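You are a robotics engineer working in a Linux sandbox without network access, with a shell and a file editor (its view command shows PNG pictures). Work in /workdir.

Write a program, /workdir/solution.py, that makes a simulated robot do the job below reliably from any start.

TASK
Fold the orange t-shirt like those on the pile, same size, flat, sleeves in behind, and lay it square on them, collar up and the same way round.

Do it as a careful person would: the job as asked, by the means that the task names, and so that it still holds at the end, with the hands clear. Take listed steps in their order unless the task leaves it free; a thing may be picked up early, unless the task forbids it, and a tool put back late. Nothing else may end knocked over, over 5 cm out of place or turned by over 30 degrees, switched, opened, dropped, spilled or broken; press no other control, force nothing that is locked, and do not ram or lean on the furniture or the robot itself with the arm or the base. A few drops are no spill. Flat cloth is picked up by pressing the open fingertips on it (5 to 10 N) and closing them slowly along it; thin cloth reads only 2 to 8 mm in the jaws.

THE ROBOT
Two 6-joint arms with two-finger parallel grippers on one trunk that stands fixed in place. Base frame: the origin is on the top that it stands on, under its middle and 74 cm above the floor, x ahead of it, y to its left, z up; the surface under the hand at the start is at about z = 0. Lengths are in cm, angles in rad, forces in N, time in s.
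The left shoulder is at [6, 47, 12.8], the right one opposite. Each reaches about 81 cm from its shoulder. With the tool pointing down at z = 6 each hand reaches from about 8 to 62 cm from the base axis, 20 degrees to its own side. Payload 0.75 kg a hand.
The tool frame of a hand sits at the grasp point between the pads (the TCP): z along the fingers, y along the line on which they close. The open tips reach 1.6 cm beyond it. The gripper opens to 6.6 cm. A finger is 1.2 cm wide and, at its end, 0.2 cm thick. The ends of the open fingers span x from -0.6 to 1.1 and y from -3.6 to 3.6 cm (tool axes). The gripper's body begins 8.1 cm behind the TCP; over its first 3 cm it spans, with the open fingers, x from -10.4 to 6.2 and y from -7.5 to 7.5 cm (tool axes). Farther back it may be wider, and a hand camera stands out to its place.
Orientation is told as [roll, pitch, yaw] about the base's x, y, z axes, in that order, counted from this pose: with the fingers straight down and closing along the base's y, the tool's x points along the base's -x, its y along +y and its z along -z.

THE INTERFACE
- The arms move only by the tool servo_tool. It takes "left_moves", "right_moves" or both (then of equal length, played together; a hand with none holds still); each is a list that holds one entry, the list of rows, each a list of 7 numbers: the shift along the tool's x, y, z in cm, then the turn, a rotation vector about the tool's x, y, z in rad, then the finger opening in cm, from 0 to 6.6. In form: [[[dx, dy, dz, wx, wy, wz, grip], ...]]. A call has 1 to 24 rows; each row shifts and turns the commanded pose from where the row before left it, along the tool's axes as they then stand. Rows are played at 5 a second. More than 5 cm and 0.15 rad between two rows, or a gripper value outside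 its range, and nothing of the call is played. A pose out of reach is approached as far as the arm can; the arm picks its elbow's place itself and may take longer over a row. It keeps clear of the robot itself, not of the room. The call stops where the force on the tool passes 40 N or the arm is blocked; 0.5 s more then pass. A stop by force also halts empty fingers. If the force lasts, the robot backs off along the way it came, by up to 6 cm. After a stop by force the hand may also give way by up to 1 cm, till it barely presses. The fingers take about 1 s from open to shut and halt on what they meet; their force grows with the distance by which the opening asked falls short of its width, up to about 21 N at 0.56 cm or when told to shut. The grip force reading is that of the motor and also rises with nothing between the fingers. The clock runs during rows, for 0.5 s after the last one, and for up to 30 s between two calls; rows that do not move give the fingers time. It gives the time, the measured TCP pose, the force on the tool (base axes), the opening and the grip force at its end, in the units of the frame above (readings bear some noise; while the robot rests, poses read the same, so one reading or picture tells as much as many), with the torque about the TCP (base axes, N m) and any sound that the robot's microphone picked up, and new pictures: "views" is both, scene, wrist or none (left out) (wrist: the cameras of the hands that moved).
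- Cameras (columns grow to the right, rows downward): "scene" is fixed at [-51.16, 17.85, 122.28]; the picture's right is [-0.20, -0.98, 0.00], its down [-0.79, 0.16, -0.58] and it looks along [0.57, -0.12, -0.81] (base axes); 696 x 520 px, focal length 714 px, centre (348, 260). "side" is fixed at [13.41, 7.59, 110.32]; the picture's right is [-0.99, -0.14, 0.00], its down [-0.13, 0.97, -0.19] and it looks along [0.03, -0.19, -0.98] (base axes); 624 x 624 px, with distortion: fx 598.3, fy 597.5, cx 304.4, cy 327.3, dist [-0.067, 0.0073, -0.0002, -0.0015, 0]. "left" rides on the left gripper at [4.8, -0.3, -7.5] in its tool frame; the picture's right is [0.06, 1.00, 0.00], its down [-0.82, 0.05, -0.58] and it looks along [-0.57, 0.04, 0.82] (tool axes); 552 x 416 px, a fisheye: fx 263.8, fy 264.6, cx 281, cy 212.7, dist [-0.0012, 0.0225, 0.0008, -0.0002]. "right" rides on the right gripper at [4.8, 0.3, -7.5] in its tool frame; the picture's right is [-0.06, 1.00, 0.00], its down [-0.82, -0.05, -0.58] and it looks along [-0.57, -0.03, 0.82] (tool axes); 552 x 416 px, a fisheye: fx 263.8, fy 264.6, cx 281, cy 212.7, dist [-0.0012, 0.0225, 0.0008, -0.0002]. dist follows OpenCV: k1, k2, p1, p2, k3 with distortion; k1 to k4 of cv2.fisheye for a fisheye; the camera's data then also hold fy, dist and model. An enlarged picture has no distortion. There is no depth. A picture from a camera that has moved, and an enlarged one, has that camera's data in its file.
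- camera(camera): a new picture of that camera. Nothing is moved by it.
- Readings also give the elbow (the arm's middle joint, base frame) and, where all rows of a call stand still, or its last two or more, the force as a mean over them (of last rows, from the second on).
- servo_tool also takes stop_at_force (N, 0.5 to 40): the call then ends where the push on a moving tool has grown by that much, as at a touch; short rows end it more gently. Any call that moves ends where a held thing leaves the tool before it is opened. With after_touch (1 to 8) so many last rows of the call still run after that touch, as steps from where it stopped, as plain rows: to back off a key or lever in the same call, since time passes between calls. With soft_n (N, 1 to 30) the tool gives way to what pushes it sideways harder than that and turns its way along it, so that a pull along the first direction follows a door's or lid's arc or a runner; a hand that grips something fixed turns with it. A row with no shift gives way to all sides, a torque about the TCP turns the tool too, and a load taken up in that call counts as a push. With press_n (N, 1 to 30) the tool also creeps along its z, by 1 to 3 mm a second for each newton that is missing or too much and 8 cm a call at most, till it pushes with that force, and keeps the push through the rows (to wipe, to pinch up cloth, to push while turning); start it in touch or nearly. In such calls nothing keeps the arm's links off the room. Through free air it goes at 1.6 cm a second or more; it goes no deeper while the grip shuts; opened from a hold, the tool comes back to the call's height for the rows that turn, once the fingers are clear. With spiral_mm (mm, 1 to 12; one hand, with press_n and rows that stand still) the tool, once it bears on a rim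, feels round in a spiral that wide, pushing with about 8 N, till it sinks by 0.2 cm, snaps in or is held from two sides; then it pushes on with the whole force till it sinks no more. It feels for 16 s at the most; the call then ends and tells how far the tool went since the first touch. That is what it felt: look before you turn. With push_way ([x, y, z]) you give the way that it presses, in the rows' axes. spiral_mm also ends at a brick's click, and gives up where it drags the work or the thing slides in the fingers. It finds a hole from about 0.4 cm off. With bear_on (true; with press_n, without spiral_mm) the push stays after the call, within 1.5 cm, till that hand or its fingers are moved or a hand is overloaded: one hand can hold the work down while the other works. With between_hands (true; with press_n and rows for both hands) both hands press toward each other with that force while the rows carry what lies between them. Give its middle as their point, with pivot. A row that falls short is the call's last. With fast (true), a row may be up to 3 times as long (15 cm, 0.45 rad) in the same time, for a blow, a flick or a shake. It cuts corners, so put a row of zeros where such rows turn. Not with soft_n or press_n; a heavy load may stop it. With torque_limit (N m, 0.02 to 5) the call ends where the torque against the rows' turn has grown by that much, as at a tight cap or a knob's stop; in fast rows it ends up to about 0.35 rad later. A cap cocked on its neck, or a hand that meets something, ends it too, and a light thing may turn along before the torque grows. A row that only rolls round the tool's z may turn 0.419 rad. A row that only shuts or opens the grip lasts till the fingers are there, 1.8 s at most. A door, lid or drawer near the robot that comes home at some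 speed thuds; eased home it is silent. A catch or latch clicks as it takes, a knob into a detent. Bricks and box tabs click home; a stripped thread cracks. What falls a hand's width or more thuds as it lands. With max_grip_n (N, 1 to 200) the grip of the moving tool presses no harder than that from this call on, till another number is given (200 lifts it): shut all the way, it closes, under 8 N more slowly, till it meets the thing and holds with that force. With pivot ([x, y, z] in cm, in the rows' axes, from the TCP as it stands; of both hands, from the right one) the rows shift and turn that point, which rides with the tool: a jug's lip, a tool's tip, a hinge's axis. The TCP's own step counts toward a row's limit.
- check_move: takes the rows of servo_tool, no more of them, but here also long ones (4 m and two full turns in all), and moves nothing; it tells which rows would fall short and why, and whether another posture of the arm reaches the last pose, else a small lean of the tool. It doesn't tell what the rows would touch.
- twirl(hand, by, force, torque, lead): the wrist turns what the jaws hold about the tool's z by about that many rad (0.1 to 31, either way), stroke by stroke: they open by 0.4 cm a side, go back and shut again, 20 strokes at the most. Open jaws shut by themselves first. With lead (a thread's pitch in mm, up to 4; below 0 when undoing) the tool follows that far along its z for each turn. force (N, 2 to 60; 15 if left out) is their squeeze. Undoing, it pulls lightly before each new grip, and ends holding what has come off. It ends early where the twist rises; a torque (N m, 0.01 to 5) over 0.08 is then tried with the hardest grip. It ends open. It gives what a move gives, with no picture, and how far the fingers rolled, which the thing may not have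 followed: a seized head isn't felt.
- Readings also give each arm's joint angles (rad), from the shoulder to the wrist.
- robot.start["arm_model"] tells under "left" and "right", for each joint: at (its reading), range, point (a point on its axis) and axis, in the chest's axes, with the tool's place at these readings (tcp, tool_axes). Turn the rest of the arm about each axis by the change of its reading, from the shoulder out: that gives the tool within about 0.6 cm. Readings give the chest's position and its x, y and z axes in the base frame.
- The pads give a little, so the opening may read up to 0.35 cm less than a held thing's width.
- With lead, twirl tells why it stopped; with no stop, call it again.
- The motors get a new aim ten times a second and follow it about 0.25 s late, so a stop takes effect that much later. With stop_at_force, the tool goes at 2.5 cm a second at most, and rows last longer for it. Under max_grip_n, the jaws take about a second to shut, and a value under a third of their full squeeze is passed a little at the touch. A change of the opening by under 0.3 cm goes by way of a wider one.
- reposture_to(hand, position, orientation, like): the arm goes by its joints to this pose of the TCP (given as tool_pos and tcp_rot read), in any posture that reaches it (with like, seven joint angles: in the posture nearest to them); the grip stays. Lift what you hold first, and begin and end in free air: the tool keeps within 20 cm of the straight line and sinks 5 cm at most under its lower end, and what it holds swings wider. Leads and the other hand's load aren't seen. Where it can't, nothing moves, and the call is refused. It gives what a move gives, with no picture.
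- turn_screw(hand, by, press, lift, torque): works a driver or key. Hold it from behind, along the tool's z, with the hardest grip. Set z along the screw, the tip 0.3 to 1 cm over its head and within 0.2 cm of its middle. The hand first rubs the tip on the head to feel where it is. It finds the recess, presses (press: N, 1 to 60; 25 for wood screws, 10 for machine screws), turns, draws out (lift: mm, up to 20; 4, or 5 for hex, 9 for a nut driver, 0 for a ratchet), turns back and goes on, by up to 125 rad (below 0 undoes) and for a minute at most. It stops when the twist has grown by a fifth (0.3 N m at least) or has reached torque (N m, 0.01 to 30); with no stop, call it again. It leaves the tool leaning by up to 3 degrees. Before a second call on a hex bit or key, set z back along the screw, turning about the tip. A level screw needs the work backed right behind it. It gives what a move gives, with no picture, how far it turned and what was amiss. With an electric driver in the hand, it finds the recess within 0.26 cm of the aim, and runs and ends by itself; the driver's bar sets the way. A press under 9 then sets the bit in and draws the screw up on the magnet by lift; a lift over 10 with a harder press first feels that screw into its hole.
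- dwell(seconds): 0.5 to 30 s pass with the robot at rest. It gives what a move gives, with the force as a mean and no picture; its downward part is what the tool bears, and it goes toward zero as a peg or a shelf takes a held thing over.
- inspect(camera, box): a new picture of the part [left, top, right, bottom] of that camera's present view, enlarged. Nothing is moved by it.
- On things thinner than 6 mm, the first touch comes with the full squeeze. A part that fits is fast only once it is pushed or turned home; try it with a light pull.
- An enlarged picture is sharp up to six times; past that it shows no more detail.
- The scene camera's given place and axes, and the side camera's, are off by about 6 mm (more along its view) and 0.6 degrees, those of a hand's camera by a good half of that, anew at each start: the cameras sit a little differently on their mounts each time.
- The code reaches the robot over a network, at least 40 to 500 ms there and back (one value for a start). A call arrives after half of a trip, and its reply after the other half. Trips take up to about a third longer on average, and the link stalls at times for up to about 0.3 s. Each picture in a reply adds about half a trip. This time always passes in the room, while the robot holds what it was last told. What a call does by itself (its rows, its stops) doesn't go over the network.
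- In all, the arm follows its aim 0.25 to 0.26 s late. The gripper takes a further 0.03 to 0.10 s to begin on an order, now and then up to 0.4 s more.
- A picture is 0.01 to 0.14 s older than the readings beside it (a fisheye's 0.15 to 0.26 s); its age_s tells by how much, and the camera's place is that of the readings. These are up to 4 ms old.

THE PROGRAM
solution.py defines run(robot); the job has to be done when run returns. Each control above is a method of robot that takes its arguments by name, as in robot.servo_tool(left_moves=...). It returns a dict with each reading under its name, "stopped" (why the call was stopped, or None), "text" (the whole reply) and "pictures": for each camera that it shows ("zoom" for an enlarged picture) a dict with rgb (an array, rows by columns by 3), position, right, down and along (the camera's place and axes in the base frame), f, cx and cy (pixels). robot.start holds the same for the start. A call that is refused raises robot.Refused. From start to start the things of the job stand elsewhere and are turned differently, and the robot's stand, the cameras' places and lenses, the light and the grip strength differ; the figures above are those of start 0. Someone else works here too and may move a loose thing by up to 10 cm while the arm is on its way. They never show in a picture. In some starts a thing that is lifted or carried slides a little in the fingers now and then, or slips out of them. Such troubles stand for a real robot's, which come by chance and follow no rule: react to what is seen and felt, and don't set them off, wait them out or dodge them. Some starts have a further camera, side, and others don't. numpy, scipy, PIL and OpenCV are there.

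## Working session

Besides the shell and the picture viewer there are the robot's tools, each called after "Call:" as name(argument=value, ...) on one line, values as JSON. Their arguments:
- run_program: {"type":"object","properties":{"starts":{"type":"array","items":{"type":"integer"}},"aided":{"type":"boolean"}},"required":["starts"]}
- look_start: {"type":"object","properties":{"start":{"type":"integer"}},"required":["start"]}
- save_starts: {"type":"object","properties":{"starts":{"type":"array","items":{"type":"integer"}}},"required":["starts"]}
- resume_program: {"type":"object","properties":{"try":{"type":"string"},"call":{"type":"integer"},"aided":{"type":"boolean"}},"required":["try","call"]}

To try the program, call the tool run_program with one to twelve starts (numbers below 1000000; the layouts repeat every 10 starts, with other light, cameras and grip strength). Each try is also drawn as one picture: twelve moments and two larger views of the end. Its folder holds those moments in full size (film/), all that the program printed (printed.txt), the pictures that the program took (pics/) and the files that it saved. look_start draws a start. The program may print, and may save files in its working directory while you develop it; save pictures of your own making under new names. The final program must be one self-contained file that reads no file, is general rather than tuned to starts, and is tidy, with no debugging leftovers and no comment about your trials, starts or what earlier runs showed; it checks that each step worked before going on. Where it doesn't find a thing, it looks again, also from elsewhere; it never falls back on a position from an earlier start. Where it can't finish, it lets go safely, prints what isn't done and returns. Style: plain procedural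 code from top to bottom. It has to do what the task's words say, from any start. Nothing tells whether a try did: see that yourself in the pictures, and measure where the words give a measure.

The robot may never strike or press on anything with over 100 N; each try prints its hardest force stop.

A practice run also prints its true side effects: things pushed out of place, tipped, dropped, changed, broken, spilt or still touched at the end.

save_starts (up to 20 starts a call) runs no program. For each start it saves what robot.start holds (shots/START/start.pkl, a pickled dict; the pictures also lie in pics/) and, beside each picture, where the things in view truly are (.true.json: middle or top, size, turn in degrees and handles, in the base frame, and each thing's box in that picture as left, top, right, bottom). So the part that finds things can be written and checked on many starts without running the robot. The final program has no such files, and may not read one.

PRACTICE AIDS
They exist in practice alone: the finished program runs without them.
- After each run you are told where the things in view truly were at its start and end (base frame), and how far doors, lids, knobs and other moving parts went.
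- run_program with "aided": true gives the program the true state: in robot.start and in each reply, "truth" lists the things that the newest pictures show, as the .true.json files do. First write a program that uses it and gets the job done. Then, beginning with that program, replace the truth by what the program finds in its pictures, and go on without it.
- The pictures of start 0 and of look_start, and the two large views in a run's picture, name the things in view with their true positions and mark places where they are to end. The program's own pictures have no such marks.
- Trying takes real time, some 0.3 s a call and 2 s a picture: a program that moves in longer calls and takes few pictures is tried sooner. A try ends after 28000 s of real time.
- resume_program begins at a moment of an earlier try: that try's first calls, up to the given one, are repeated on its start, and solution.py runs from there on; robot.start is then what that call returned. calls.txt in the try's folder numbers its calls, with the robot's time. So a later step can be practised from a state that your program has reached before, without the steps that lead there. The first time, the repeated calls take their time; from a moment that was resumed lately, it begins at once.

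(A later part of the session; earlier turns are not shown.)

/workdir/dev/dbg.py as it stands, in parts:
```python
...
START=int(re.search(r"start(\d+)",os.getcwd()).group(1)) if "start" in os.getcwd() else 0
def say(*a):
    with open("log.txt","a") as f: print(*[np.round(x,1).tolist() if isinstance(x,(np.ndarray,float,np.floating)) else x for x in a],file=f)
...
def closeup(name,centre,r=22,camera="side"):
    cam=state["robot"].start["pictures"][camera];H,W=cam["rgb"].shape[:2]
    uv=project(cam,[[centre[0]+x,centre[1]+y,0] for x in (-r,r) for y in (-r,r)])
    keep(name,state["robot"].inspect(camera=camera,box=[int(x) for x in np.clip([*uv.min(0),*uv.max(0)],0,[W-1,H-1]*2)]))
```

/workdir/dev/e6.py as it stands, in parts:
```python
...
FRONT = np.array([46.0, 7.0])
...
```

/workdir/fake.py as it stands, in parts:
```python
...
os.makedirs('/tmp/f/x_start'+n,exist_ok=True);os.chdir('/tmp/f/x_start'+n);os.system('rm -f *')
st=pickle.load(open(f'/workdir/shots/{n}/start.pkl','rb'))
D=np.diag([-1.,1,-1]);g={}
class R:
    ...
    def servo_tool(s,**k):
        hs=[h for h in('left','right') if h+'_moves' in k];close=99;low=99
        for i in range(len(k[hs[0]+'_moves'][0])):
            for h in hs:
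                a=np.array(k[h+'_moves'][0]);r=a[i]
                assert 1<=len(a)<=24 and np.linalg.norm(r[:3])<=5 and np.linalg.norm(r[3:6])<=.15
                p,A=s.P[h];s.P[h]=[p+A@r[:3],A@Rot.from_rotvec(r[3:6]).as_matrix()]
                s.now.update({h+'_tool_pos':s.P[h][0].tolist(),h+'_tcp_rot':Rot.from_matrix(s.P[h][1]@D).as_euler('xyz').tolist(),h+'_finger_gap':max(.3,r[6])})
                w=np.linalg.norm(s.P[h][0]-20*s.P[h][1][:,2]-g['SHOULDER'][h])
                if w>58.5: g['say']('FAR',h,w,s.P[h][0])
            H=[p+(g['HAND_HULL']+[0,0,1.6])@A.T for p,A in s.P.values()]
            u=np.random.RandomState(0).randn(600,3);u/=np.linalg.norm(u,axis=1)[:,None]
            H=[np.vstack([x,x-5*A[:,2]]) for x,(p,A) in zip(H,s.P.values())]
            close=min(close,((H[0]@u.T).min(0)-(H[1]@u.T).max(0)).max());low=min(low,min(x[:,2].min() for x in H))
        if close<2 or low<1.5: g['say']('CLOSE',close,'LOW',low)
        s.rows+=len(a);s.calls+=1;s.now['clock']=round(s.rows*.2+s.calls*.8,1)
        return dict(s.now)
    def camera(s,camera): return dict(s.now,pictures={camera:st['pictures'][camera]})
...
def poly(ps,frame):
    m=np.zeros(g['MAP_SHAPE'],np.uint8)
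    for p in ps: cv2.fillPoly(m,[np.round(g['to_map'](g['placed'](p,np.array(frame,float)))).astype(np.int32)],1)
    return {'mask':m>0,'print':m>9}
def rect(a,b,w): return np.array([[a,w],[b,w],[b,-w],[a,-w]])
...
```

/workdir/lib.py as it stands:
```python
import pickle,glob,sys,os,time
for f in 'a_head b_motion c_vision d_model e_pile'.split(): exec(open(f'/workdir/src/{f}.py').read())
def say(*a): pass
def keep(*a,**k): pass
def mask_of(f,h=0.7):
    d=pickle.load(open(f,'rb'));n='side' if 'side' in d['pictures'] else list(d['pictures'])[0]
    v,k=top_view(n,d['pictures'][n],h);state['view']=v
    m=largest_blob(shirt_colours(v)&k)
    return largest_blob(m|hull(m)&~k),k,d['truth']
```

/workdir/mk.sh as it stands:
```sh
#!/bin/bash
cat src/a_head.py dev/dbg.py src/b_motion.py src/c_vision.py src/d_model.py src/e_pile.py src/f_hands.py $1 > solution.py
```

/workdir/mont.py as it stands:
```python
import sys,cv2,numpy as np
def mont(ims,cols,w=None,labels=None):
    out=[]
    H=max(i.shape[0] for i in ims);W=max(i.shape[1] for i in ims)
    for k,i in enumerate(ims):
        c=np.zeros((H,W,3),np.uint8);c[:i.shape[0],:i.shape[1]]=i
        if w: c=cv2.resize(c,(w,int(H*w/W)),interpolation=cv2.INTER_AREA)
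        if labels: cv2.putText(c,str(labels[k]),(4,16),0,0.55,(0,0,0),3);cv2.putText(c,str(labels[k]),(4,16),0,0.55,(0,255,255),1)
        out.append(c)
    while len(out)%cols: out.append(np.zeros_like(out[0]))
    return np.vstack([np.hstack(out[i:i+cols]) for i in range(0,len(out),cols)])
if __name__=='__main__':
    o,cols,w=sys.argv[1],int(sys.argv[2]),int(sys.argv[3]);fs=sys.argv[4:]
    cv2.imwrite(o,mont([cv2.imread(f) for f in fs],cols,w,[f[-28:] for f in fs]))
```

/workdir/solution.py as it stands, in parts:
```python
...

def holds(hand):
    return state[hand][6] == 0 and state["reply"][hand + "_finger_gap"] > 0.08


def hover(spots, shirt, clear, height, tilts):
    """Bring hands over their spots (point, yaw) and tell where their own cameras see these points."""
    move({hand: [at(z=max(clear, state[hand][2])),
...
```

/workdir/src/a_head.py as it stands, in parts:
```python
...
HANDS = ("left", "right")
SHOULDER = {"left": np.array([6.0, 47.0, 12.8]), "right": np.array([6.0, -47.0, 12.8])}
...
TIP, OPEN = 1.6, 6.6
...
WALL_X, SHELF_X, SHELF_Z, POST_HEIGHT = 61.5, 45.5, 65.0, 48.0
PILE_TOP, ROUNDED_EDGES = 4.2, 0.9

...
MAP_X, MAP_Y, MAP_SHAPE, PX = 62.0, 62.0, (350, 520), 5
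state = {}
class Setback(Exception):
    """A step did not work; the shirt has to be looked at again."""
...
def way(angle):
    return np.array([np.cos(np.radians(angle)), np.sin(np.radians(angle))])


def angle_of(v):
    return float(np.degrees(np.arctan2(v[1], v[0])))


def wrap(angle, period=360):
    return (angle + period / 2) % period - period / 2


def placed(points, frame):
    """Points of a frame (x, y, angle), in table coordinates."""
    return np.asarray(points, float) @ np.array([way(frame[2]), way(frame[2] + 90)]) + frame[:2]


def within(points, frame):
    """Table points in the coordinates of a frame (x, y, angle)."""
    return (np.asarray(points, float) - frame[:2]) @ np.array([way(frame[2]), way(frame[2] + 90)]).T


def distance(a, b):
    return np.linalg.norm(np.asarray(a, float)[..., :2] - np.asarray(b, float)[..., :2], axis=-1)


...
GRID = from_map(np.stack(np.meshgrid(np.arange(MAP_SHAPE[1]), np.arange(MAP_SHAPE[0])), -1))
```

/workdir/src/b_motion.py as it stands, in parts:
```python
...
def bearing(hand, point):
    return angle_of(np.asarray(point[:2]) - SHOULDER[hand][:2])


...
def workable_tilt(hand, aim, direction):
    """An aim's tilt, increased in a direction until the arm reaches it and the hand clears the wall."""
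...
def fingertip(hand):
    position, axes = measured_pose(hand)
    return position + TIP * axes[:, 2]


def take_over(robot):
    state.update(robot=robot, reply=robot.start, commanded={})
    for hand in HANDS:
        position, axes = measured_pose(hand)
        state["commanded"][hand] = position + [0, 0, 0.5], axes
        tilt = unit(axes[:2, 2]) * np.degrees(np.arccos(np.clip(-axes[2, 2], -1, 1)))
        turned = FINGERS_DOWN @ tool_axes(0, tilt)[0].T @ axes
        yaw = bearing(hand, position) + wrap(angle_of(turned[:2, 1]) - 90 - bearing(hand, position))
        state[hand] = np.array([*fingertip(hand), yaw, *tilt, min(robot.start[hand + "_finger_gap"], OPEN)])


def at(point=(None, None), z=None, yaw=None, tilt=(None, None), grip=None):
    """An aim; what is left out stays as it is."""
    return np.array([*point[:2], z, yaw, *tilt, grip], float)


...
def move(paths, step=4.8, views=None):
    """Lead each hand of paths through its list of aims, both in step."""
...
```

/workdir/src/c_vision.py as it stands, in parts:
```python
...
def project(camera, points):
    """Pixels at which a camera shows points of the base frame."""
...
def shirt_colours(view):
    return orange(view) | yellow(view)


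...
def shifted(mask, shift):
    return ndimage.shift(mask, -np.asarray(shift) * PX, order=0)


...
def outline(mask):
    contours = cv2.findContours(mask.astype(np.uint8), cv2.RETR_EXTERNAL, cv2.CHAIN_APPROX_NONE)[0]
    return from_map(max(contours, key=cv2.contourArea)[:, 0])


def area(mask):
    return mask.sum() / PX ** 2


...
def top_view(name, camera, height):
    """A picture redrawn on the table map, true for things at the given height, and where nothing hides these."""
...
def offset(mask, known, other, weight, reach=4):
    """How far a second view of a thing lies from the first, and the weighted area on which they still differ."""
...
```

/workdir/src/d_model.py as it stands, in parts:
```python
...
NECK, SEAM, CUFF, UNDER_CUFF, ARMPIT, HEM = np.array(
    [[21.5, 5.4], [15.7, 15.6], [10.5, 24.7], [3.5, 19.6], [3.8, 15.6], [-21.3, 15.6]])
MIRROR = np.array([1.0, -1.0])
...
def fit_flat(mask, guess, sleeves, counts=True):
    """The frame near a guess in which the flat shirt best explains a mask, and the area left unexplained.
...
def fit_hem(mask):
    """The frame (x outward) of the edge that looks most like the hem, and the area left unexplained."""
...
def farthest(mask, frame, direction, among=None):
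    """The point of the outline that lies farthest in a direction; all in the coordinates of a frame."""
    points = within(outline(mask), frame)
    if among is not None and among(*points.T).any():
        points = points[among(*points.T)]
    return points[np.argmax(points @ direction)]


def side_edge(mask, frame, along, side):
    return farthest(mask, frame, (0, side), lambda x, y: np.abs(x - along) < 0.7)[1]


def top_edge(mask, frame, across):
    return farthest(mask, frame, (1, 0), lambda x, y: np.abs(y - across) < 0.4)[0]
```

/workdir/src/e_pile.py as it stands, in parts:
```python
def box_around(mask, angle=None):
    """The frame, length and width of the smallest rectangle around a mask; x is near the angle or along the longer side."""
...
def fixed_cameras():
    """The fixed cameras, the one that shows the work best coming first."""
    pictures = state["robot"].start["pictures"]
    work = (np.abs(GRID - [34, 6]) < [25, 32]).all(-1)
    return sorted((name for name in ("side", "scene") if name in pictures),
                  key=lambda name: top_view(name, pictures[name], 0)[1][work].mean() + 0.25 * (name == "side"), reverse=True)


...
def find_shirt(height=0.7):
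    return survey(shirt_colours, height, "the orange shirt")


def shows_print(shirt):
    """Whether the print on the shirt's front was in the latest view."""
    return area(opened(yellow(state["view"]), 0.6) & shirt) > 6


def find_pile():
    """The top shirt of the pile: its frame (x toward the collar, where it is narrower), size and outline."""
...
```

```bash
cd /workdir && cat > src/f_hands.py <<'E'
# ---------------------------------------------------------------- handling cloth

def off_pile(points):
    """How far points lie outside the pile."""
    pile = state["pile"]
    return (np.abs(within(points, pile["frame"])) - [pile["length"] / 2, pile["width"] / 2]).max(-1)


def ground(point, margin=0.0):
    return PILE_TOP * (off_pile(point[:2]) < margin)


def nearest_yaw(hand, point, yaw, period=180):
    return bearing(hand, point) + wrap(yaw - bearing(hand, point), period)


def reach(hand, point):
    return distance(point, SHOULDER[hand])


def grip_pose(hand, point, yaw, tilt=(0, 0)):
    """The yaw and the least tilt that reach a point of the table with both fingertips level."""
    ahead = nearest_yaw(hand, point, yaw)
    lean = bearing(hand, point) + np.clip(ahead - bearing(hand, point), -45, 45)
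    yaw += (lean - ahead) * (reach(hand, point) > 56)
    return yaw, workable_tilt(hand, at(point + 1.5 * way(bearing(hand, point)), 0, yaw, tilt, 0), way(lean))


def hover(spots, shirt, height):
    """Bring the hands over their spots; their own cameras tell where the cloth lies, and whether it still does as mapped."""
    paths = {}
    for hand, (point, *stance) in spots.items():
        low = ground(point) + height + 4.5
        clear = max(low + 4, ground(point, 6) + 7)
        paths[hand] = [at(z=max(clear, state[hand][2])), at(point + state["shift"][hand], clear, *grip_pose(hand, point, *stance), OPEN),
                       at(z=low), at()]
    move(paths, views="wrist")
    keep("hover", spots=spots, mask=shirt, shift=dict(state["shift"]))  #dbg
    for hand, (point, *_) in spots.items():
        view, free = top_view(hand, state["reply"]["pictures"][hand], ground(point) + height)
        weight = free * np.exp(-distance(GRID, point + state["shift"][hand]) ** 2 / 50)
        more, mismatch = offset(shifted(shirt, state["shift"][hand]), np.ones(MAP_SHAPE, bool), shirt_colours(view), weight)
        say("shift", hand, state["shift"][hand] + more, "mismatch", mismatch, "of", float(weight.sum() / PX ** 2))  #dbg
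        if mismatch > 10 or np.linalg.norm(more) > 3.5:
            return False
        state["shift"][hand] = state["shift"][hand] + more
    return True


def pinch(points, gap, height, firmer):
    """Press the open fingertips on the cloth and close them along it."""
    goals = {hand: point + state["shift"][hand] for hand, point in points.items()}
    aims = {hand: goal - 0.4 * way(bearing(hand, goal)) for hand, goal in goals.items()}
    for _ in range(2):
        move({hand: [at(aim, ground(points[hand]) + z, grip=gap) for z in (height + 2.2, height + 0.7, 0.65 - reach(hand, aim) / 65)]
              for hand, aim in aims.items()})
        aims = {hand: aim + goals[hand] - fingertip(hand)[:2] for hand, aim in aims.items() if distance(fingertip(hand), goals[hand]) > 1.0}
        if not aims:
            break
    depths = {hand: fingertip(hand)[2] - 0.1 - (1 + firmer) * reach(hand, goal) / 80 for hand, goal in goals.items()}
    move({hand: [at(z=depth, grip=grip) for grip in np.linspace(gap, 0, 4)] for hand, depth in depths.items()})
    return all(holds(hand) for hand in points)


def grasp(choose, shirt, gap=4.0, height=0.3):
    """Pinch the shirt at the spots (point, yaw, tilt) that choose picks from its outline; look again after a miss."""
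    for attempt in range(4):
        spots = choose(shirt)
        if hover(spots, shirt, height) or attempt > 0:
            if pinch({hand: spot[0] for hand, spot in spots.items()}, min(gap + 0.7 * attempt, OPEN), height, 0.2 * attempt):
                return
        let_go(spots)
        step_aside(spots)
        shirt = find_shirt()
    raise Setback("the fingers caught no cloth")


def held_point(hand):
    """The point of the map that a hand holds."""
    return fingertip(hand)[:2] - state["shift"][hand]


def carry(paths, step=4.8):
    move(paths, step)
    if not all(holds(hand) for hand in paths):
        raise Setback("the cloth slipped out of the fingers")


def let_go(hands):
    """Open the hands and draw them off the cloth along their fingers."""
    paths = {}
    for hand in hands:
        back = [state[hand][:3] - length * state["commanded"][hand][1][:, 2] for length in (1.8, 5.5)]
        paths[hand] = [at(grip=max(3.5, state[hand][6]))] + [at(point, point[2]) for point in back] + [at(z=max(back[1][2], 12))]
    move(paths)


def step_aside(hands=HANDS):
    rest = {"left": (27, 54), "right": (30, -38)}
    move({hand: [at(rest[hand], 26, bearing(hand, rest[hand]), (0, 0))] for hand in hands})


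def pair(middle, direction, span):
    """Where the two hands stand, side by side across a direction."""
    return {"left": middle + span / 2 * way(direction + 90), "right": middle - span / 2 * way(direction + 90)}


def stretch(middle, direction, spans):
    """Part the hands by stages until the cloth between them is taut; gives the span that keeps it nearly so."""
    for span in spans:
        carry({hand: [at(point)] for hand, point in pair(middle, direction, span).items()})
        lag = span - distance(fingertip("left"), fingertip("right"))
        if lag > 2.1:
            return span - 2 * lag + 2.5
    return span - 1


def lay(ends, direction, track):
    """Lay hanging cloth out behind the hands, which travel in a direction; a track lists the way left to go, height and tilt."""
    carry({hand: [at(end - left * way(direction), max(z, ground(end - left * way(direction), 5) + 2.3), tilt=tilt * way(direction))
                  for left, z, tilt in track] for hand, end in ends.items()})


def fold_over(ends, height, tilts, high=False):
    """Swing the held edge over to its ends, tilting the hands on the way."""
    paths = {}
    for hand, end in ends.items():
        start, end = state[hand].copy(), end + state["shift"][hand]
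        length = distance(start, end)
        if high:
            track = [(0.2, 0.45 * length + 1), (0.7, 0.7 * length + 1.2), (1.1, 0.55 * length + 1), (1.06, height + 1.5), (1, height)]
        else:
            track = [((1 - np.cos(a)) / 2, 0.5 + (height - 0.5) * a / np.pi + (0.38 * length + 0.8) * np.sin(a))
                     for a in np.linspace(0, np.pi, 7)[1:]]
        paths[hand] = [at(start[:2] + part * (end - start[:2]), z, tilt=start[4:6] + min(part, 1) * (tilts[hand] - start[4:6]))
                       for part, z in track]
    move(paths, step=4)


E
python - <<'E'
b=open('/workdir/src/b_motion.py').read()
b=b.replace('''def take_over(robot):
    state.update(robot=robot, reply=robot.start, commanded={})''','''def holds(hand):
    return state[hand][6] == 0 and state["reply"][hand + "_finger_gap"] > 0.08


def take_over(robot):
    state.update(robot=robot, reply=robot.start, commanded={}, shift={hand: np.zeros(2) for hand in HANDS})''')
open('/workdir/src/b_motion.py','w').write(b+"\n")
E
cat > src/g_steps.py <<'E'
# ---------------------------------------------------------------- spreading the shirt

def loose_tip(shirt):
    """A spot for the left hand on a part that stands out, to the right if possible, and not at the pile's edge."""
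    points = outline(shirt)
    points = points[(off_pile(points) > 4) & (distance(points, (0, 0)) > 17) & (points[:, 0] < 57)
                    & (np.abs(reach("left", points) - 45) < 24)]
    if len(points):
        tip = points[np.argmax(distance(points, GRID[shirt].mean(0)) + points @ (0.1, -0.25))]
        point = tip + 2 * inward(shirt, tip)
        return {"left": (point, nearest_yaw("left", point, angle_of(point - tip)))}
    points = GRID[shirt & (off_pile(GRID) < -4) & (distance(GRID, (0, 0)) > 17)]
    if not len(points):
        raise Setback("the shirt lies out of reach")
    point = points[np.argmin(reach("left", points) - 0.5 * points[:, 0])]
    return {"left": (point, bearing("left", point))}


def far_end(shirt):
    points = outline(shirt)
    tip = points[np.argmax(distance(points, state["left"]))]
    point = tip + 2 * inward(shirt, tip)
    return {"right": (point, nearest_yaw("right", point, angle_of(point - tip), 90))}


def free_cuff(shirt):
    """The cuff that sticks out when the shirt was laid down by its other cuff and a hem corner."""
    beyond = GRID[..., 0] > 37
    fits = [fit_flat(shirt, np.array([33, GRID[shirt].mean(0)[1], angle]), 1.0, beyond) for angle in (45, -45)]
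    frame, misfit = min(fits, key=lambda fit: fit[1])
    say("cuff", frame, misfit)  #dbg
    if misfit > 85:
        raise Setback("no sleeve came free")
    hand, side = ("right", -1) if frame[2] > 0 else ("left", 1)
    points = outline(shirt)
    tip = points[np.argmin(distance(points, placed([5, 23.5 * side], frame)))]
    point = tip + 2 * inward(shirt, tip)
    return {hand: (point, bearing(hand, point))}


def shows_hem(shirt):
    hem, misfit = fit_hem(shirt)
    say("hem", hem, misfit)  #dbg
    return misfit < 32 and abs(hem[2]) < 40


def lay_in_front(spans, track):
    """Hang the shirt between the hands and lay it down with its lower end pointing away."""
    carry({hand: [at(z=16), at(point, track[0][1] + 3, yaw, (0, 0))] for (hand, point), yaw in zip(pair(FRONT, 0, spans[0] - 6).items(), (-55, 55))})
    span = stretch(FRONT, 0, spans)
    say("span", span)  #dbg
    lay(pair(np.array([30, FRONT[1]]), 0, span - 1.5), 180, track)


def shake_out():
    """Work from corner to corner until the shirt lies on its front with the hem spread out."""
    state["label"] = "start"  #dbg
    grasp(loose_tip, find_shirt(), gap=5, height=1.0)
    state["shift"]["right"] = state["shift"]["left"]
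    start = state["left"][:2]
    carry({"left": [at(start + 0.2 * (FRONT - start), 22), at([38, 12], 42), at([43, -6], 50, -50, (0, 0)), at([45, 2], 43),
                    at([46, 20], 18), at([46, 36], 3, -30, 30 * way(-15))]})
    state["label"] = "dragged"  #dbg
    grasp(far_end, find_shirt())
    lay_in_front((43, 47, 50, 53), [(24, 30, 0), (24, 27, 0), (19, 22, 0), (12.5, 14, 0), (4, 4.5, 0), (1, 2, 0)])
    state["label"] = "diag"  #dbg
    shirt = find_shirt()
    if not shows_hem(shirt):
        let_go(free_cuff(shirt))
        grasp(free_cuff, shirt)
        lay_in_front((41, 44), [(20, 37, 0)] * 3 + [(20, 34, 0), (1, 17, 0), (-3, 8, 0), (-4, 2, 0)])
    let_go(HANDS)
    step_aside()
    state["label"] = "rect"  #dbg
    shirt = find_shirt()
    if not shows_hem(shirt) or shows_print(shirt):
        raise Setback("the shirt did not open out on its front")
    return shirt


def folding_places():
    """Frames for laying the shirt out clear of everything, and for folding it within reach of both hands."""
    frames = np.stack(np.meshgrid(np.arange(30, 40, 0.5), np.arange(10, 32, 0.5), np.arange(140, 166, 2.0)), -1).reshape(-1, 3)

    def spots(*points):
        points = np.array(points, float)
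        return frames[:, None, :2] + points[:, :1] * way(frames[:, 2]).T[:, None] + points[:, 1:] * way(frames[:, 2] + 90).T[:, None]

    def cost(*lacks):
        return sum(np.maximum(lack.max(-1), 0) ** 2 for lack in lacks)

    room = cost(2 * (spots([-24, -7], HEM * MIRROR)[..., 0] - 58), 8 - distance(spots(CUFF, SEAM), (0, 0)),
                15 - reach("left", spots(NECK, NECK * MIRROR, SEAM * MIRROR)))
    laying = cost(1.5 * (1.5 - off_pile(spots(*np.linspace(SEAM, HEM, 12)))), 1.5 * (2.5 - off_pile(spots(CUFF, UNDER_CUFF))),
                  reach("right", spots([-20, 14])) - 66)
    folding = cost(reach("right", spots([19, 7.5], [-21, 7.5])) - 66, 19 - reach("left", spots([19, -7.5])),
                   3 - off_pile(spots(*np.linspace([19, 9.5], [-21, 9.5], 12))))
    both = np.argmin(room + laying + folding + 0.01 * frames[:, 1])
    if (room + laying + folding)[both] < 9:
        return frames[both], frames[both]
    second = frames[np.argmin(room + folding + 0.02 * frames[:, 1])]
    return frames[np.argmin(room + laying + 0.02 * (distance(frames, second) - 6) ** 2 + 0.025 * (frames[:, 2] - second[2]) ** 2)], second


def hem_corners(shirt):
    hem, _ = fit_hem(shirt)
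    spots = {}
    for hand, side in (("left", 1), ("right", -1)):
        across = side_edge(shirt, hem, -4, side) - 2 * side
        spots[hand] = placed([top_edge(shirt, hem, across) - 0.8, across], hem), hem[2] + 90
    return spots


def edge_spot(shirt, frame, along, side, inset):
    """A spot for the left hand on a side edge of the shirt."""
    return {"left": (placed([along, side_edge(shirt, frame, along, side) - side * inset], frame), frame[2] - 180)}


def flat_shirt(place):
    state["label"] = "flat"  #dbg
    shirt = find_shirt()
    frame, misfit = fit_flat(shirt, place, 0.2)
    say("flat", frame, misfit)  #dbg
    if misfit > 220 or shows_print(shirt):
        raise Setback("the shirt did not lie flat on its front")
    return shirt, frame


def lay_flat(shirt):
    """Hang the shirt by its hem corners and lay it out on its front, beside the pile."""
    place, second = folding_places()
    say("places", place, second)  #dbg
    state["place"], state["second"] = place, second  #dbg
    back = place[2] - 180
    grasp(hem_corners, shirt)
    span = distance(fingertip("left"), fingertip("right"))
    middle = placed([0, 0], place)
    carry({hand: [at(state[hand][:2] - (10, 0), 16), at(state[hand][:2] - (14, 0), 40), at(point, 47, back + 90, (0, 0))]
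           for hand, point in pair(middle, back, span).items()})
    span = max(stretch(middle, back, (28.5, 30)), span)
    say("span", span)  #dbg
    lay(pair(placed([-20, 0], place), back, span), back,
        [(left, 46, 0) for left in (22, 25, 29, 33, 36, 37.5, 38, 38, 38)] + [(38, 43, 0), (33, 38, 0), (19, 22.5, 0), (3, 4.5, 25), (0, 2, 25)])
    if distance(place, second) > 0:
        let_go(["left"])
        step_aside(["left"])
        shirt, frame = flat_shirt(place)
        grasp(lambda shirt: edge_spot(shirt, frame, 7.5, 1, 0.9), shirt)
        carry({hand: [at(z=2.5), at(placed(within(held_point(hand), frame), second) + state["shift"][hand], yaw=state[hand][3] + second[2] - frame[2])]
               for hand in HANDS}, step=2.5)
    let_go(HANDS)
    step_aside()
    return flat_shirt(second)


# ---------------------------------------------------------------- folding

def fold_in(shirt, frame, along, side, line, inset, high):
    """Fold one point of a side edge in over a line along the shirt."""
    for _ in range(3):
        if side * side_edge(shirt, frame, along, side) < line + 2.2:
            return shirt
        grasp(lambda shirt: edge_spot(shirt, frame, along, side, inset), shirt)
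        x, y = within(held_point("left"), frame)
        say("pinched at", x, y, "line", line)  #dbg
        lean = state["left"][4:6] + 35 * side * way(frame[2] + 90)
        fold_over({"left": placed([x, 2 * side * line - y], frame)}, 2.0, {"left": lean}, high)
        let_go(["left"])
        step_aside(["left"])
        state["label"] = ("hem" if high else "sleeve") + str(side)  #dbg
        shirt = find_shirt()
        side_edges(shirt, frame)  #dbg
    raise Setback("a side would not fold in")


def side_edges(shirt, frame):
    along = np.arange(-16.0, 15, 3)
    edges = np.array([[side_edge(shirt, frame, x, side) for x in along] for side in (1, -1)])
    say("profile", edges[0], edges[1])  #dbg
    return along, edges


def fold_sides(shirt, frame):
    """Fold both sides in, sleeve first, so that a strip as wide as the pile remains."""
    closeup("zflat", frame, 28)  #dbg
    half = state["pile"]["width"] / 2
    for side in (1, -1):
        for corner in (False, True):
            along = farthest(shirt, frame, (-1, side), lambda x, y: x < -8)[0] + 3 if corner else 7.0
            line = half + (0.0 if corner else 0.4)
            if side < 0:
                line += np.clip(0.6 * (half - 0.6 - side_edge(shirt, frame, along, 1)), -1, 1)
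            shirt = fold_in(shirt, frame, along, side, line, 0.4 if corner else 0.9, corner)
    closeup("zstrip", frame, 24)  #dbg
    along, edges = side_edges(shirt, frame)
    if np.abs(edges[0] - edges[1] - 2 * half).max() > 4:
        raise Setback("the sides did not fold straight")
    slope, middle = np.polyfit(along, edges.mean(0), 1)
    return shirt, np.array([*placed([0, middle], frame), frame[2] + np.degrees(slope)])


def shoulders(shirt, frame):
    points = {}
    top = farthest(shirt, frame, (1, 0))[0]
    for hand, side in (("left", -1), ("right", 1)):
        across = side_edge(shirt, frame, top - 4.5, side) - 1.2 * side
        points[hand] = placed([max(top_edge(shirt, frame, across), top - 3) - 1.3, across], frame)
    yaw = frame[2] - 90 if reach("left", points["left"]) > 21 else bearing("left", points["left"]) + 135
    return {"left": (points["left"], yaw), "right": (points["right"], frame[2] - 90, 30 * way(frame[2] - 90))}


def fold_in_half(shirt, frame):
    """Bring the shoulders down to the hem, which turns the collar up."""
    crease = farthest(shirt, frame, (1, 0))[0] - state["pile"]["length"] + 0.5
    grasp(lambda shirt: shoulders(shirt, frame), shirt, height=0.4)
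    held = {hand: within(held_point(hand), frame) for hand in HANDS}
    say("pinched at", *held.values(), "crease", crease)  #dbg
    fold_over({hand: placed([2 * crease - x, y], frame) for hand, (x, y) in held.items()}, 2.5,
              {"left": np.zeros(2), "right": 24 * way(frame[2] - 90) + 15 * way(frame[2])})
    keep("over", state["robot"].camera(camera="side"))  #dbg
    if not all(holds(hand) for hand in HANDS):
        raise Setback("a shoulder slipped out of the fingers")
    if START % 2:  #dbg
        move({hand: [at(grip=4), at(state[hand][:2] - 3 * way(frame[2]))] for hand in HANDS}, step=1.5)  #dbg
    let_go(HANDS)
    step_aside()
    state["label"] = "half"  #dbg
    shirt = find_shirt(1.2)
    frame, length, width = box_around(shirt, frame[2] - 180)
    say("half", frame, length, width, "fill", 100 * area(shirt) / length / width)  #dbg
    closeup("zhalf", frame, 17)  #dbg
    return shirt, frame


E
cat > dev/e7.py <<'E'
def put_on_pile(shirt, frame):
    kind = KINDS[START]
    say("variant", kind, "sweep", START % 2)
    state["label"] = "pile"
    state["pile"] = find_pile(); goal = state["pile"]["frame"]
    top, bottom = (farthest(shirt, frame, (s, 0))[0] for s in (1, -1))
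    sides = {"left": 1, "right": -1}
    def lean(angle, hand, inward, back): return -inward * sides[hand] * way(angle + 90) - back * way(angle)
    def choose(shirt):
        spots = {}
        for hand, side in sides.items():
            if kind == "axis":
                y = side_edge(shirt, frame, bottom + 4, side) - 1.8 * side
                x = farthest(shirt, frame, (-1, 0), lambda a, b: np.abs(b - y) < 0.4)[0] + 1.0
                spots[hand] = placed([x, y], frame), frame[2] - 90 * side, lean(frame[2], hand, 27, 0)
            else:
                x = top - 5 if kind == "collar" else bottom + 3.0
                spots[hand] = placed([x, side_edge(shirt, frame, x, side) - (1.2 if kind == "collar" else 0.8) * side], frame), frame[2], lean(frame[2], hand, 10, 0)
        return spots
    grasp(choose, shirt, gap=5.5 if kind == "collar" else 5, height=1.0)
    held = {hand: within(held_point(hand), frame) for hand in HANDS}; say("held at", *held.values(), bottom, top)
    x = np.mean([p[0] for p in held.values()])
    s, L = (1, x - bottom) if kind == "collar" else (-1, top - x)
    inward = 27 if kind == "axis" else 15
    if kind == "collar": track = [(4, L + 5, 20)] + [(L - 1, L + 4, 35)] * 3 + [(L - 1, L, 35), (0.45 * L, 0.55 * L, 35), (1.5, 3.5, 20), (0, 1.2, 5)]
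    else: track = [(L, L + 5, 0)] * 4 + [(L, L + 1, 0), (0.47 * L, 0.55 * L, 0), (2, 3.5, 22), (0, 1.2, 22)]
    carry({h: [at(z=4), at(placed(held[h] - [s * 0.5 * L, 0], frame) + state["shift"][h], PILE_TOP + L + 4, tilt=lean(frame[2], h, inward, 0))] for h in HANDS}, step=3.5)
    keep("hang", state["robot"].camera(camera="scene"))
    carry({h: [at(placed(held[h] - [s * b, 0], goal) + state["shift"][h], PILE_TOP + z, state[h][3] + goal[2] - frame[2], lean(goal[2], h, inward, t)) for b, z, t in track] for h in HANDS}, step=3.5)
    let_go(HANDS)
    step_aside(); state["label"] = "end"; shirt = find_shirt(PILE_TOP + 1.2); closeup("zend", goal, 17); closeup("zscene", goal, 17, "scene")
    f, length, width = box_around(shirt, goal[2]); say("end", within(f[:2], goal), f[2] - goal[2], length, width, "fill", 100 * area(shirt) / length / width)

KINDS = dict(zip([0,1,2,3,4,5,6,7,8,9,11,16], ["collar","crease","axis"] * 4))
def run(robot):
    try:
        take_over(robot); step_aside()
        state["cameras"] = fixed_cameras(); say(state["cameras"])
        state["label"] = "pile"; state["pile"] = find_pile()
        put_on_pile(*fold_in_half(*fold_sides(*lay_flat(shake_out()))))
    except Exception: say(traceback.format_exc())
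E
sed -i 's#src/f_hands.py#src/f_hands.py src/g_steps.py#' mk.sh
sed -i 's/^PILE_TOP, ROUNDED_EDGES = 4.2, 0.9/PILE_TOP, ROUNDED_EDGES = 4.2, 0.9\nFRONT = np.array([47.0, 7.0])/' src/a_head.py
python - <<'E'
f=open('/workdir/fake.py').read()
i=f.index('    return {\'mask\':m>0')
f=f[:i]+'''    return m>0
def rect(a,b,w,v=None): v=v or w;return np.array([[a,w],[b,w],[b,-v],[a,-v]])
real=g['find_shirt'];flats=[]
def look(*a,**k):
    name=g['state'].get('label')
    if name=='start': return real()
    g['say']('look',name);g['state'].pop('label',None)
    if name=='dragged': return poly([rect(0,38,4)],(46,-2,90))
    flat=[g['BODY'],g['SLEEVE'],g['SLEEVE']*g['MIRROR']]
    if name=='diag': return poly(flat,(30,11,41))&(g['GRID'][...,0]>30)
    if name=='rect': return poly([rect(27,49,14.5)],(0,6,0))
    P=g['state']['second' if flats else 'place'];flats.append(1)
    if name=='sleeve1': return poly([rect(-21,-5,15.6),rect(-5,21,9,19.5)],P)
    if name=='hem1': return poly([rect(-21,-5,9,15.6),rect(-5,21,9,19.5)],P)
    if name=='sleeve-1': return poly([rect(-21,-5,9,15.6),rect(-5,21,9)],P)
    if name in('hem-1','fix'): return poly([rect(-20,20,8.3)],P)
    if name in('half','end'): return poly([rect(-24,-2,9.0)],P)
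    return poly(flat,P)
g['find_shirt']=look;g['offset0']=g['offset'];g['offset']=lambda *a:(g['offset0'](*a)[0]*0,0)
t=time.process_time();r=R();g['run'](r);print('ok',r.now['clock'],'s cpu',time.process_time()-t)
'''
f=f.replace("close=99;low=99","close=99;low=99;post=99").replace("            close=min(close,","            post=min(post,*[-cv2.pointPolygonTest(cv2.convexHull(np.vstack([x[:,:2],p[:2]]).astype(np.float32)),(0,0),True)-2 for x,(p,A) in zip(H,s.P.values())])\n            close=min(close,").replace("if close<2 or low<1.5: g['say']('CLOSE',close,'LOW',low)","if close<1.5 or low<1.5 or post<3: g['say']('CLOSE',close,'LOW',low,'POST',post)")
open('/workdir/fake.py','w').write(f)
E
./mk.sh dev/e7.py; for n in 0 1 2 3 4 5 6 7 8 9 11 16; do python fake.py $n; grep -E -A1 "CLOSE|FAR" /tmp/f/x_start$n/log.txt | cut -c1-90; grep -E "^(places|pile|\[')" /tmp/f/x_start$n/log.txt | head -3 | tr '\n' ' '; grep -A12 Trace /tmp/f/x_start$n/log.txt; done
```

```text
ok 171.0 s cpu 2.872193436
CLOSE 10.7 LOW 7.9 POST -1.9
  [1s 74.8] l [55.3, 22.8, 2.3, 64.0, 22.5, -11.0, 0.0] err [0.0, -0.0, 0.0] F [-0.4, 1.2,
['side', 'scene'] pile [20.8, -9.6, 26.6] 21.6 18.2 places [31.0, 18.5, 154.0] [31.0, 18.5, 154.0] ok 172.8 s cpu 3.193075994
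CLOSE 10.5 LOW 7.9 POST -1.2
  [3s 74.6] l [56.2, 22.6, 2.3, 66.0, 22.8, -10.2, 0.0] err [-0.0, -0.0, 0.0] F [-0.1, 0.3
['side', 'scene'] pile [22.6, -12.4, 30.3] 21.8 18.1 places [32.0, 17.5, 156.0] [32.0, 17.5, 156.0] ok 175.4 s cpu 3.050378437
CLOSE 10.1 LOW 7.5 POST -2.0
  [2s 75.2] l [56.2, 14.3, 2.3, 56.0, 20.7, -14.0, 0.0] err [-0.0, -0.0, 0.0] F [0.1, -0.8
['side', 'scene'] pile [18.0, -14.0, -5.5] 21.8 18.0 places [31.5, 13.5, 146.0] [31.5, 13.5, 146.0] ok 177.6 s cpu 3.1341718299999997
CLOSE 10.1 LOW 9.0 POST -2.7
  [2s 75.2] l [53.9, 14.7, 3.4, 56.0, 20.7, -14.0, 0.0] err [0.0, -0.0, 0.0] F [-0.2, 0.1,
['side', 'scene'] pile [19.2, -14.8, -19.2] 21.6 17.8 places [30.5, 13.0, 146.0] [30.5, 13.0, 146.0] ok 173.6 s cpu 3.1097160099999996
CLOSE 9.9 LOW 10.1 POST -2.3
  [2s 74.6] l [53.3, 13.2, 4.5, 54.0, 20.2, -14.7, 0.0] err [0.0, 0.0, -0.0] F [-0.8, -0.6
['side', 'scene'] pile [16.8, -15.9, -5.7] 21.8 18.0 places [31.0, 11.5, 144.0] [31.0, 11.5, 144.0] ok 222.2 s cpu 4.917771287000001
CLOSE 0.5 LOW 7.9 POST 9.1
  [3s 105.6] l [17.1, 0.7, 12.0, -22.0, 0.0, 0.0, 3.5] err [-0.0, -0.0, 0.0] F [-0.2, 0.3,
--
CLOSE 1.3 LOW 19.1 POST 10.5
  [3s 108.8] l [27.0, 54.0, 26.0, 18.4, 0.0, 0.0, 3.5] err [-0.0, 0.0, 0.0] F [-0.2, 0.3, 
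['side', 'scene'] pile [18.3, -3.6, 4.3] 21.8 17.9 places [32.0, 23.0, 148.0] [32.5, 18.0, 158.0] ok 174.0 s cpu 3.6127757259999997
CLOSE 10.6 LOW 7.9 POST -3.1
  [2s 74.8] l [54.6, 17.6, 2.3, 60.0, 21.7, -12.5, 0.0] err [-0.0, 0.0, 0.0] F [-0.3, 0.1,
['side', 'scene'] pile [19.2, -13.9, 3.1] 21.7 17.8 places [30.0, 15.0, 150.0] [30.0, 15.0, 150.0] ok 186.6 s cpu 3.102958452
CLOSE 0.3 LOW 7.9 POST 9.2
  [2s 91.2] l [17.1, 1.3, 12.0, -22.0, 0.0, 0.0, 3.5] err [-0.0, -0.0, 0.0] F [0.2, -0.1, 
--
CLOSE 1.2 LOW 19.1 POST 10.6
  [2s 94.4] l [27.0, 54.0, 26.0, 18.4, 0.0, 0.0, 3.5] err [-0.0, 0.0, 0.0] F [0.2, -0.1, -
['side', 'scene'] pile [21.1, -2.2, 11.0] 21.7 17.9 places [32.5, 25.5, 150.0] [32.5, 18.5, 158.0] ok 178.2 s cpu 3.103189284
CLOSE 9.9 LOW 9.0 POST -1.9
  [1s 74.6] l [55.0, 12.0, 3.4, 52.0, 19.7, -15.4, 0.0] err [0.0, 0.0, -0.0] F [-0.5, 0.4,
['side', 'scene'] pile [17.0, -16.6, -18.4] 21.7 17.9 places [31.5, 12.0, 142.0] [31.5, 12.0, 142.0] ok 175.0 s cpu 2.891180431
CLOSE 10.6 LOW 7.9 POST -3.1
  [1s 75.2] l [54.6, 18.1, 2.3, 60.0, 21.7, -12.5, 0.0] err [0.0, -0.0, -0.0] F [0.2, -0.4
['side', 'scene'] pile [20.1, -12.8, -10.8] 21.7 17.7 places [30.0, 15.5, 150.0] [30.0, 15.5, 150.0] ok 188.2 s cpu 4.4868145550000005
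CLOSE 10.7 LOW 7.9 POST -1.7
  [4s 82.8] l [55.8, 21.8, 2.3, 64.0, 22.5, -11.0, 0.0] err [-0.0, -0.0, 0.0] F [-0.4, 0.1
['scene', 'side'] pile [21.8, -12.2, 31.4] 21.5 18.7 places [31.5, 17.5, 154.0] [31.5, 17.5, 154.0] ok 189.6 s cpu 4.322877709
CLOSE 10.6 LOW 7.9 POST -1.9
  [2s 82.8] l [56.1, 16.6, 2.3, 60.0, 21.7, -12.5, 0.0] err [-0.0, -0.0, 0.0] F [0.1, 1.0,
--
CLOSE 1.5 LOW 9.3 POST 1.1
  [4s 184.4] l [7.7, -8.2, 5.4, -82.2, -18.2, -29.7, 0.0] err [0.0, 0.0, 0.0] F [0.1, 1.0,
--
CLOSE 1.5 LOW 9.3 POST 1.1
  [4s 186.0] l [9.3, -5.5, 12.0, -82.2, -18.2, -29.7, 3.5] err [0.0, 0.0, 0.0] F [0.1, 1.0
['scene', 'side'] pile [19.0, -14.0, 7.8] 21.8 17.7 places [31.5, 14.0, 150.0] [31.5, 14.0, 150.0] 
```

```bash
cd /workdir && cat > t.py <<'E'
exec(open('lib.py').read())
from mont import mont
ims=[]
for n in (0,9,15,28,34,35):
    c=pickle.load(open(f'shots/{n}/start.pkl','rb'))['pictures']['scene'];im=c['rgb'][...,::-1].copy()
    for z in range(0,70,10):
        p=project(c,[0,0,z]).astype(int);cv2.circle(im,tuple(p),2,(0,255,255),-1);cv2.putText(im,str(z),tuple(p),0,.4,(0,255,255),1)
    for z in (50,):
        q=project(c,[[6*np.cos(a),6*np.sin(a),z] for a in np.linspace(0,6.28,30)]).astype(np.int32);cv2.polylines(im,[q],False,(0,255,0),1)
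    ims.append(cv2.resize(im,(600,450)))
for f in ('010_start9/film/05_90s','010_start9/film/04_72s','010_start9/film/03_51s'): ims.append(cv2.resize(cv2.imread(f'runs/{f}.png'),(600,450)))
cv2.imwrite('v/a.png',mont(ims,3,None,['']*9))
E
python t.py; for s in 2 4 9; do grep -A14 "^span 2" runs/010_start$s/log.txt | grep "\] r" | cut -c1-130| head -4; done
```

```text
  [854s 84.3] r [34.0, -8.7, 40.0, 102.0, 4.6, 4.6, 0.0] err [0.0, 0.4, -1.7] F [3.6, 5.1, 3.7] gap 0.3
  [886s 89.7] r [29.4, -0.7, 13.5, 56.0, 10.4, -7.0, 0.0] err [0.1, 0.1, -0.7] F [0.1, 1.2, 2.2] gap 0.2
  [894s 91.1] r [40.6, -8.3, 2.3, 56.0, 20.7, -14.0, 0.0] err [0.1, 0.0, -0.3] F [1.6, 1.3, 1.7] gap 0.2
  [908s 93.6] r [40.0, -7.8, 11.3, 56.0, 20.7, -14.0, 3.0] err [0.3, -0.7, -2.3] F [1.4, 0.6, -3.9] gap 3.0
  [852s 93.0] r [32.2, -8.9, 40.0, 100.0, -2.3, 12.8, 0.0] err [0.1, 0.3, -1.6] F [-0.8, -1.5, -2.8] gap 0.4
  [883s 98.5] r [36.3, -10.1, 4.5, 54.0, 20.2, -14.7, 0.0] err [0.4, -0.2, -0.2] F [0.9, 2.4, 2.4] gap 0.4
  [889s 99.4] r [38.8, -11.8, 2.3, 54.0, 20.2, -14.7, 0.0] err [0.3, -0.0, -0.0] F [1.0, 1.5, 2.6] gap 0.4
  [901s 101.2] r [38.2, -11.4, 11.3, 54.0, 20.2, -14.7, 3.0] err [0.4, -0.6, -2.1] F [0.3, -1.0, -3.9] gap 3.0
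  [1013s 92.9] r [33.4, -8.1, 40.0, 102.0, 5.9, 6.1, 0.0] err [0.2, 0.1, -2.1] F [-0.2, 0.0, -4.0] gap 0.2
  [1043s 98.5] r [32.2, 1.1, 12.9, 60.0, 13.0, -7.5, 0.0] err [-0.1, 0.2, -0.9] F [-3.4, -8.6, -2.1] gap 0.2
  [1054s 100.2] r [40.3, -3.6, 2.3, 60.0, 21.7, -12.5, 0.0] err [0.0, 0.2, -0.3] F [1.1, 1.8, 2.8] gap 0.2
```

View /workdir/v/a.png

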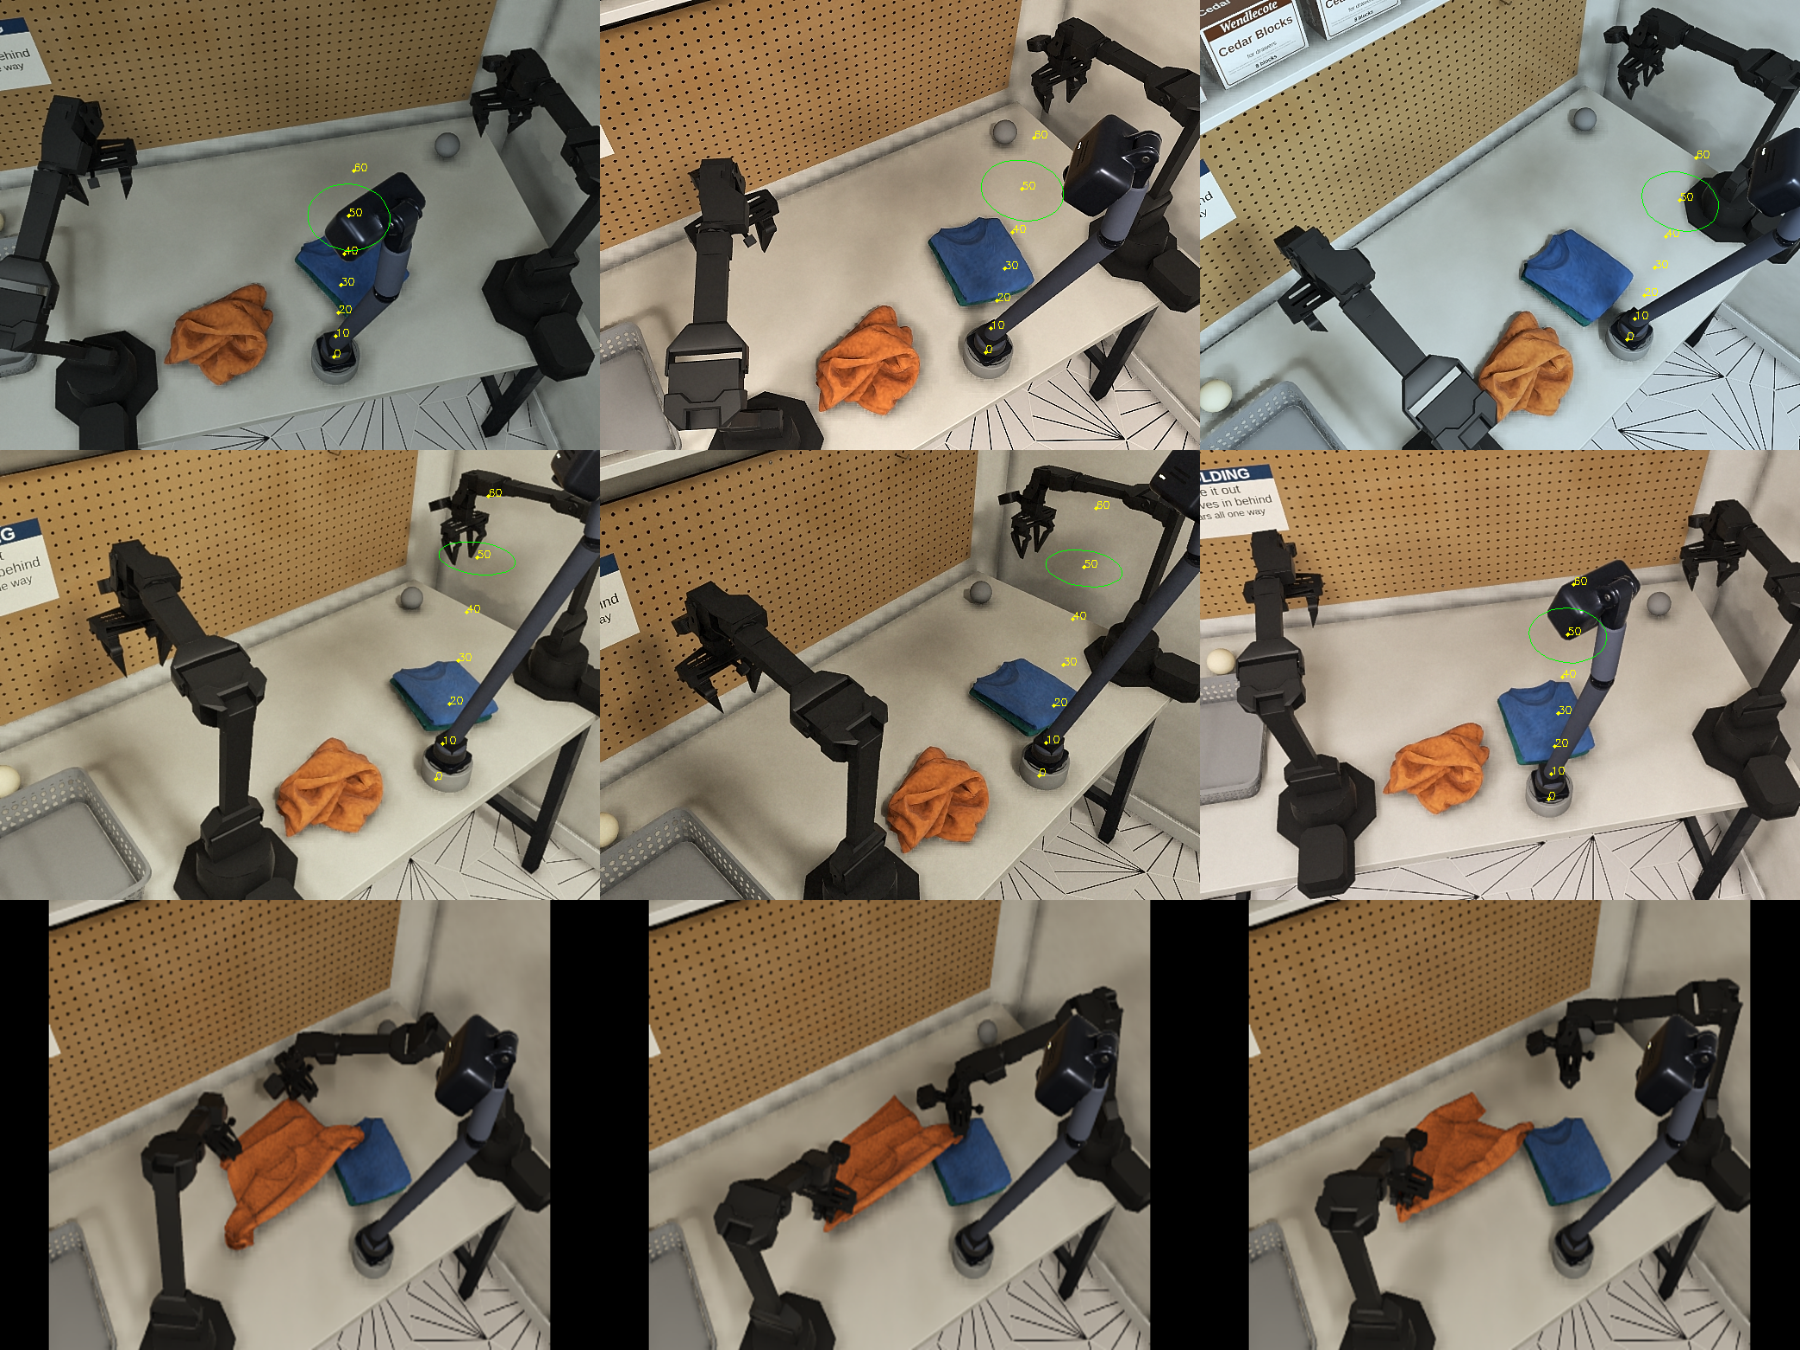

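```bash
cd /workdir && cat > t.py <<'E'
exec(open('lib.py').read())
C={n:pickle.load(open(f'shots/{n}/start.pkl','rb'))['pictures']['scene'] for n in (0,9,35,15,28,34)}
for nm,P in (('elbow',{0:(385,293),9:(505,240),35:(401,233),15:(590,242),34:(595,112)}),('head',{0:(377,215),9:(510,165),35:(393,148)}),('neck',{0:(400,207),9:(545,150),35:(420,135)}),('base',{0:(337,338),9:(391,332),35:(352,326),28:(452,290)})):
    r=optimize.least_squares(lambda x:np.concatenate([project(C[n],x)*600/C[n]['rgb'].shape[1]-p for n,p in P.items()]),[-10,0,40]);print(nm,r.x.round(1),r.fun.round())
E
python t.py
```

```text
elbow [-16.7   0.7  57. ] [-4. -3.  6. -2. -2.  3. -2. -2.  1.  4.]
head [-13.5   1.8  68.4] [-3. -0.  1. -6.  1.  7.]
neck [-15.5  -0.   71.7] [-0.  1.  0. -9. -2.  8.]
base [-1.8  0.6 12.1] [-2.  1.  4. -2. -1. -0. -3.  1.]
```

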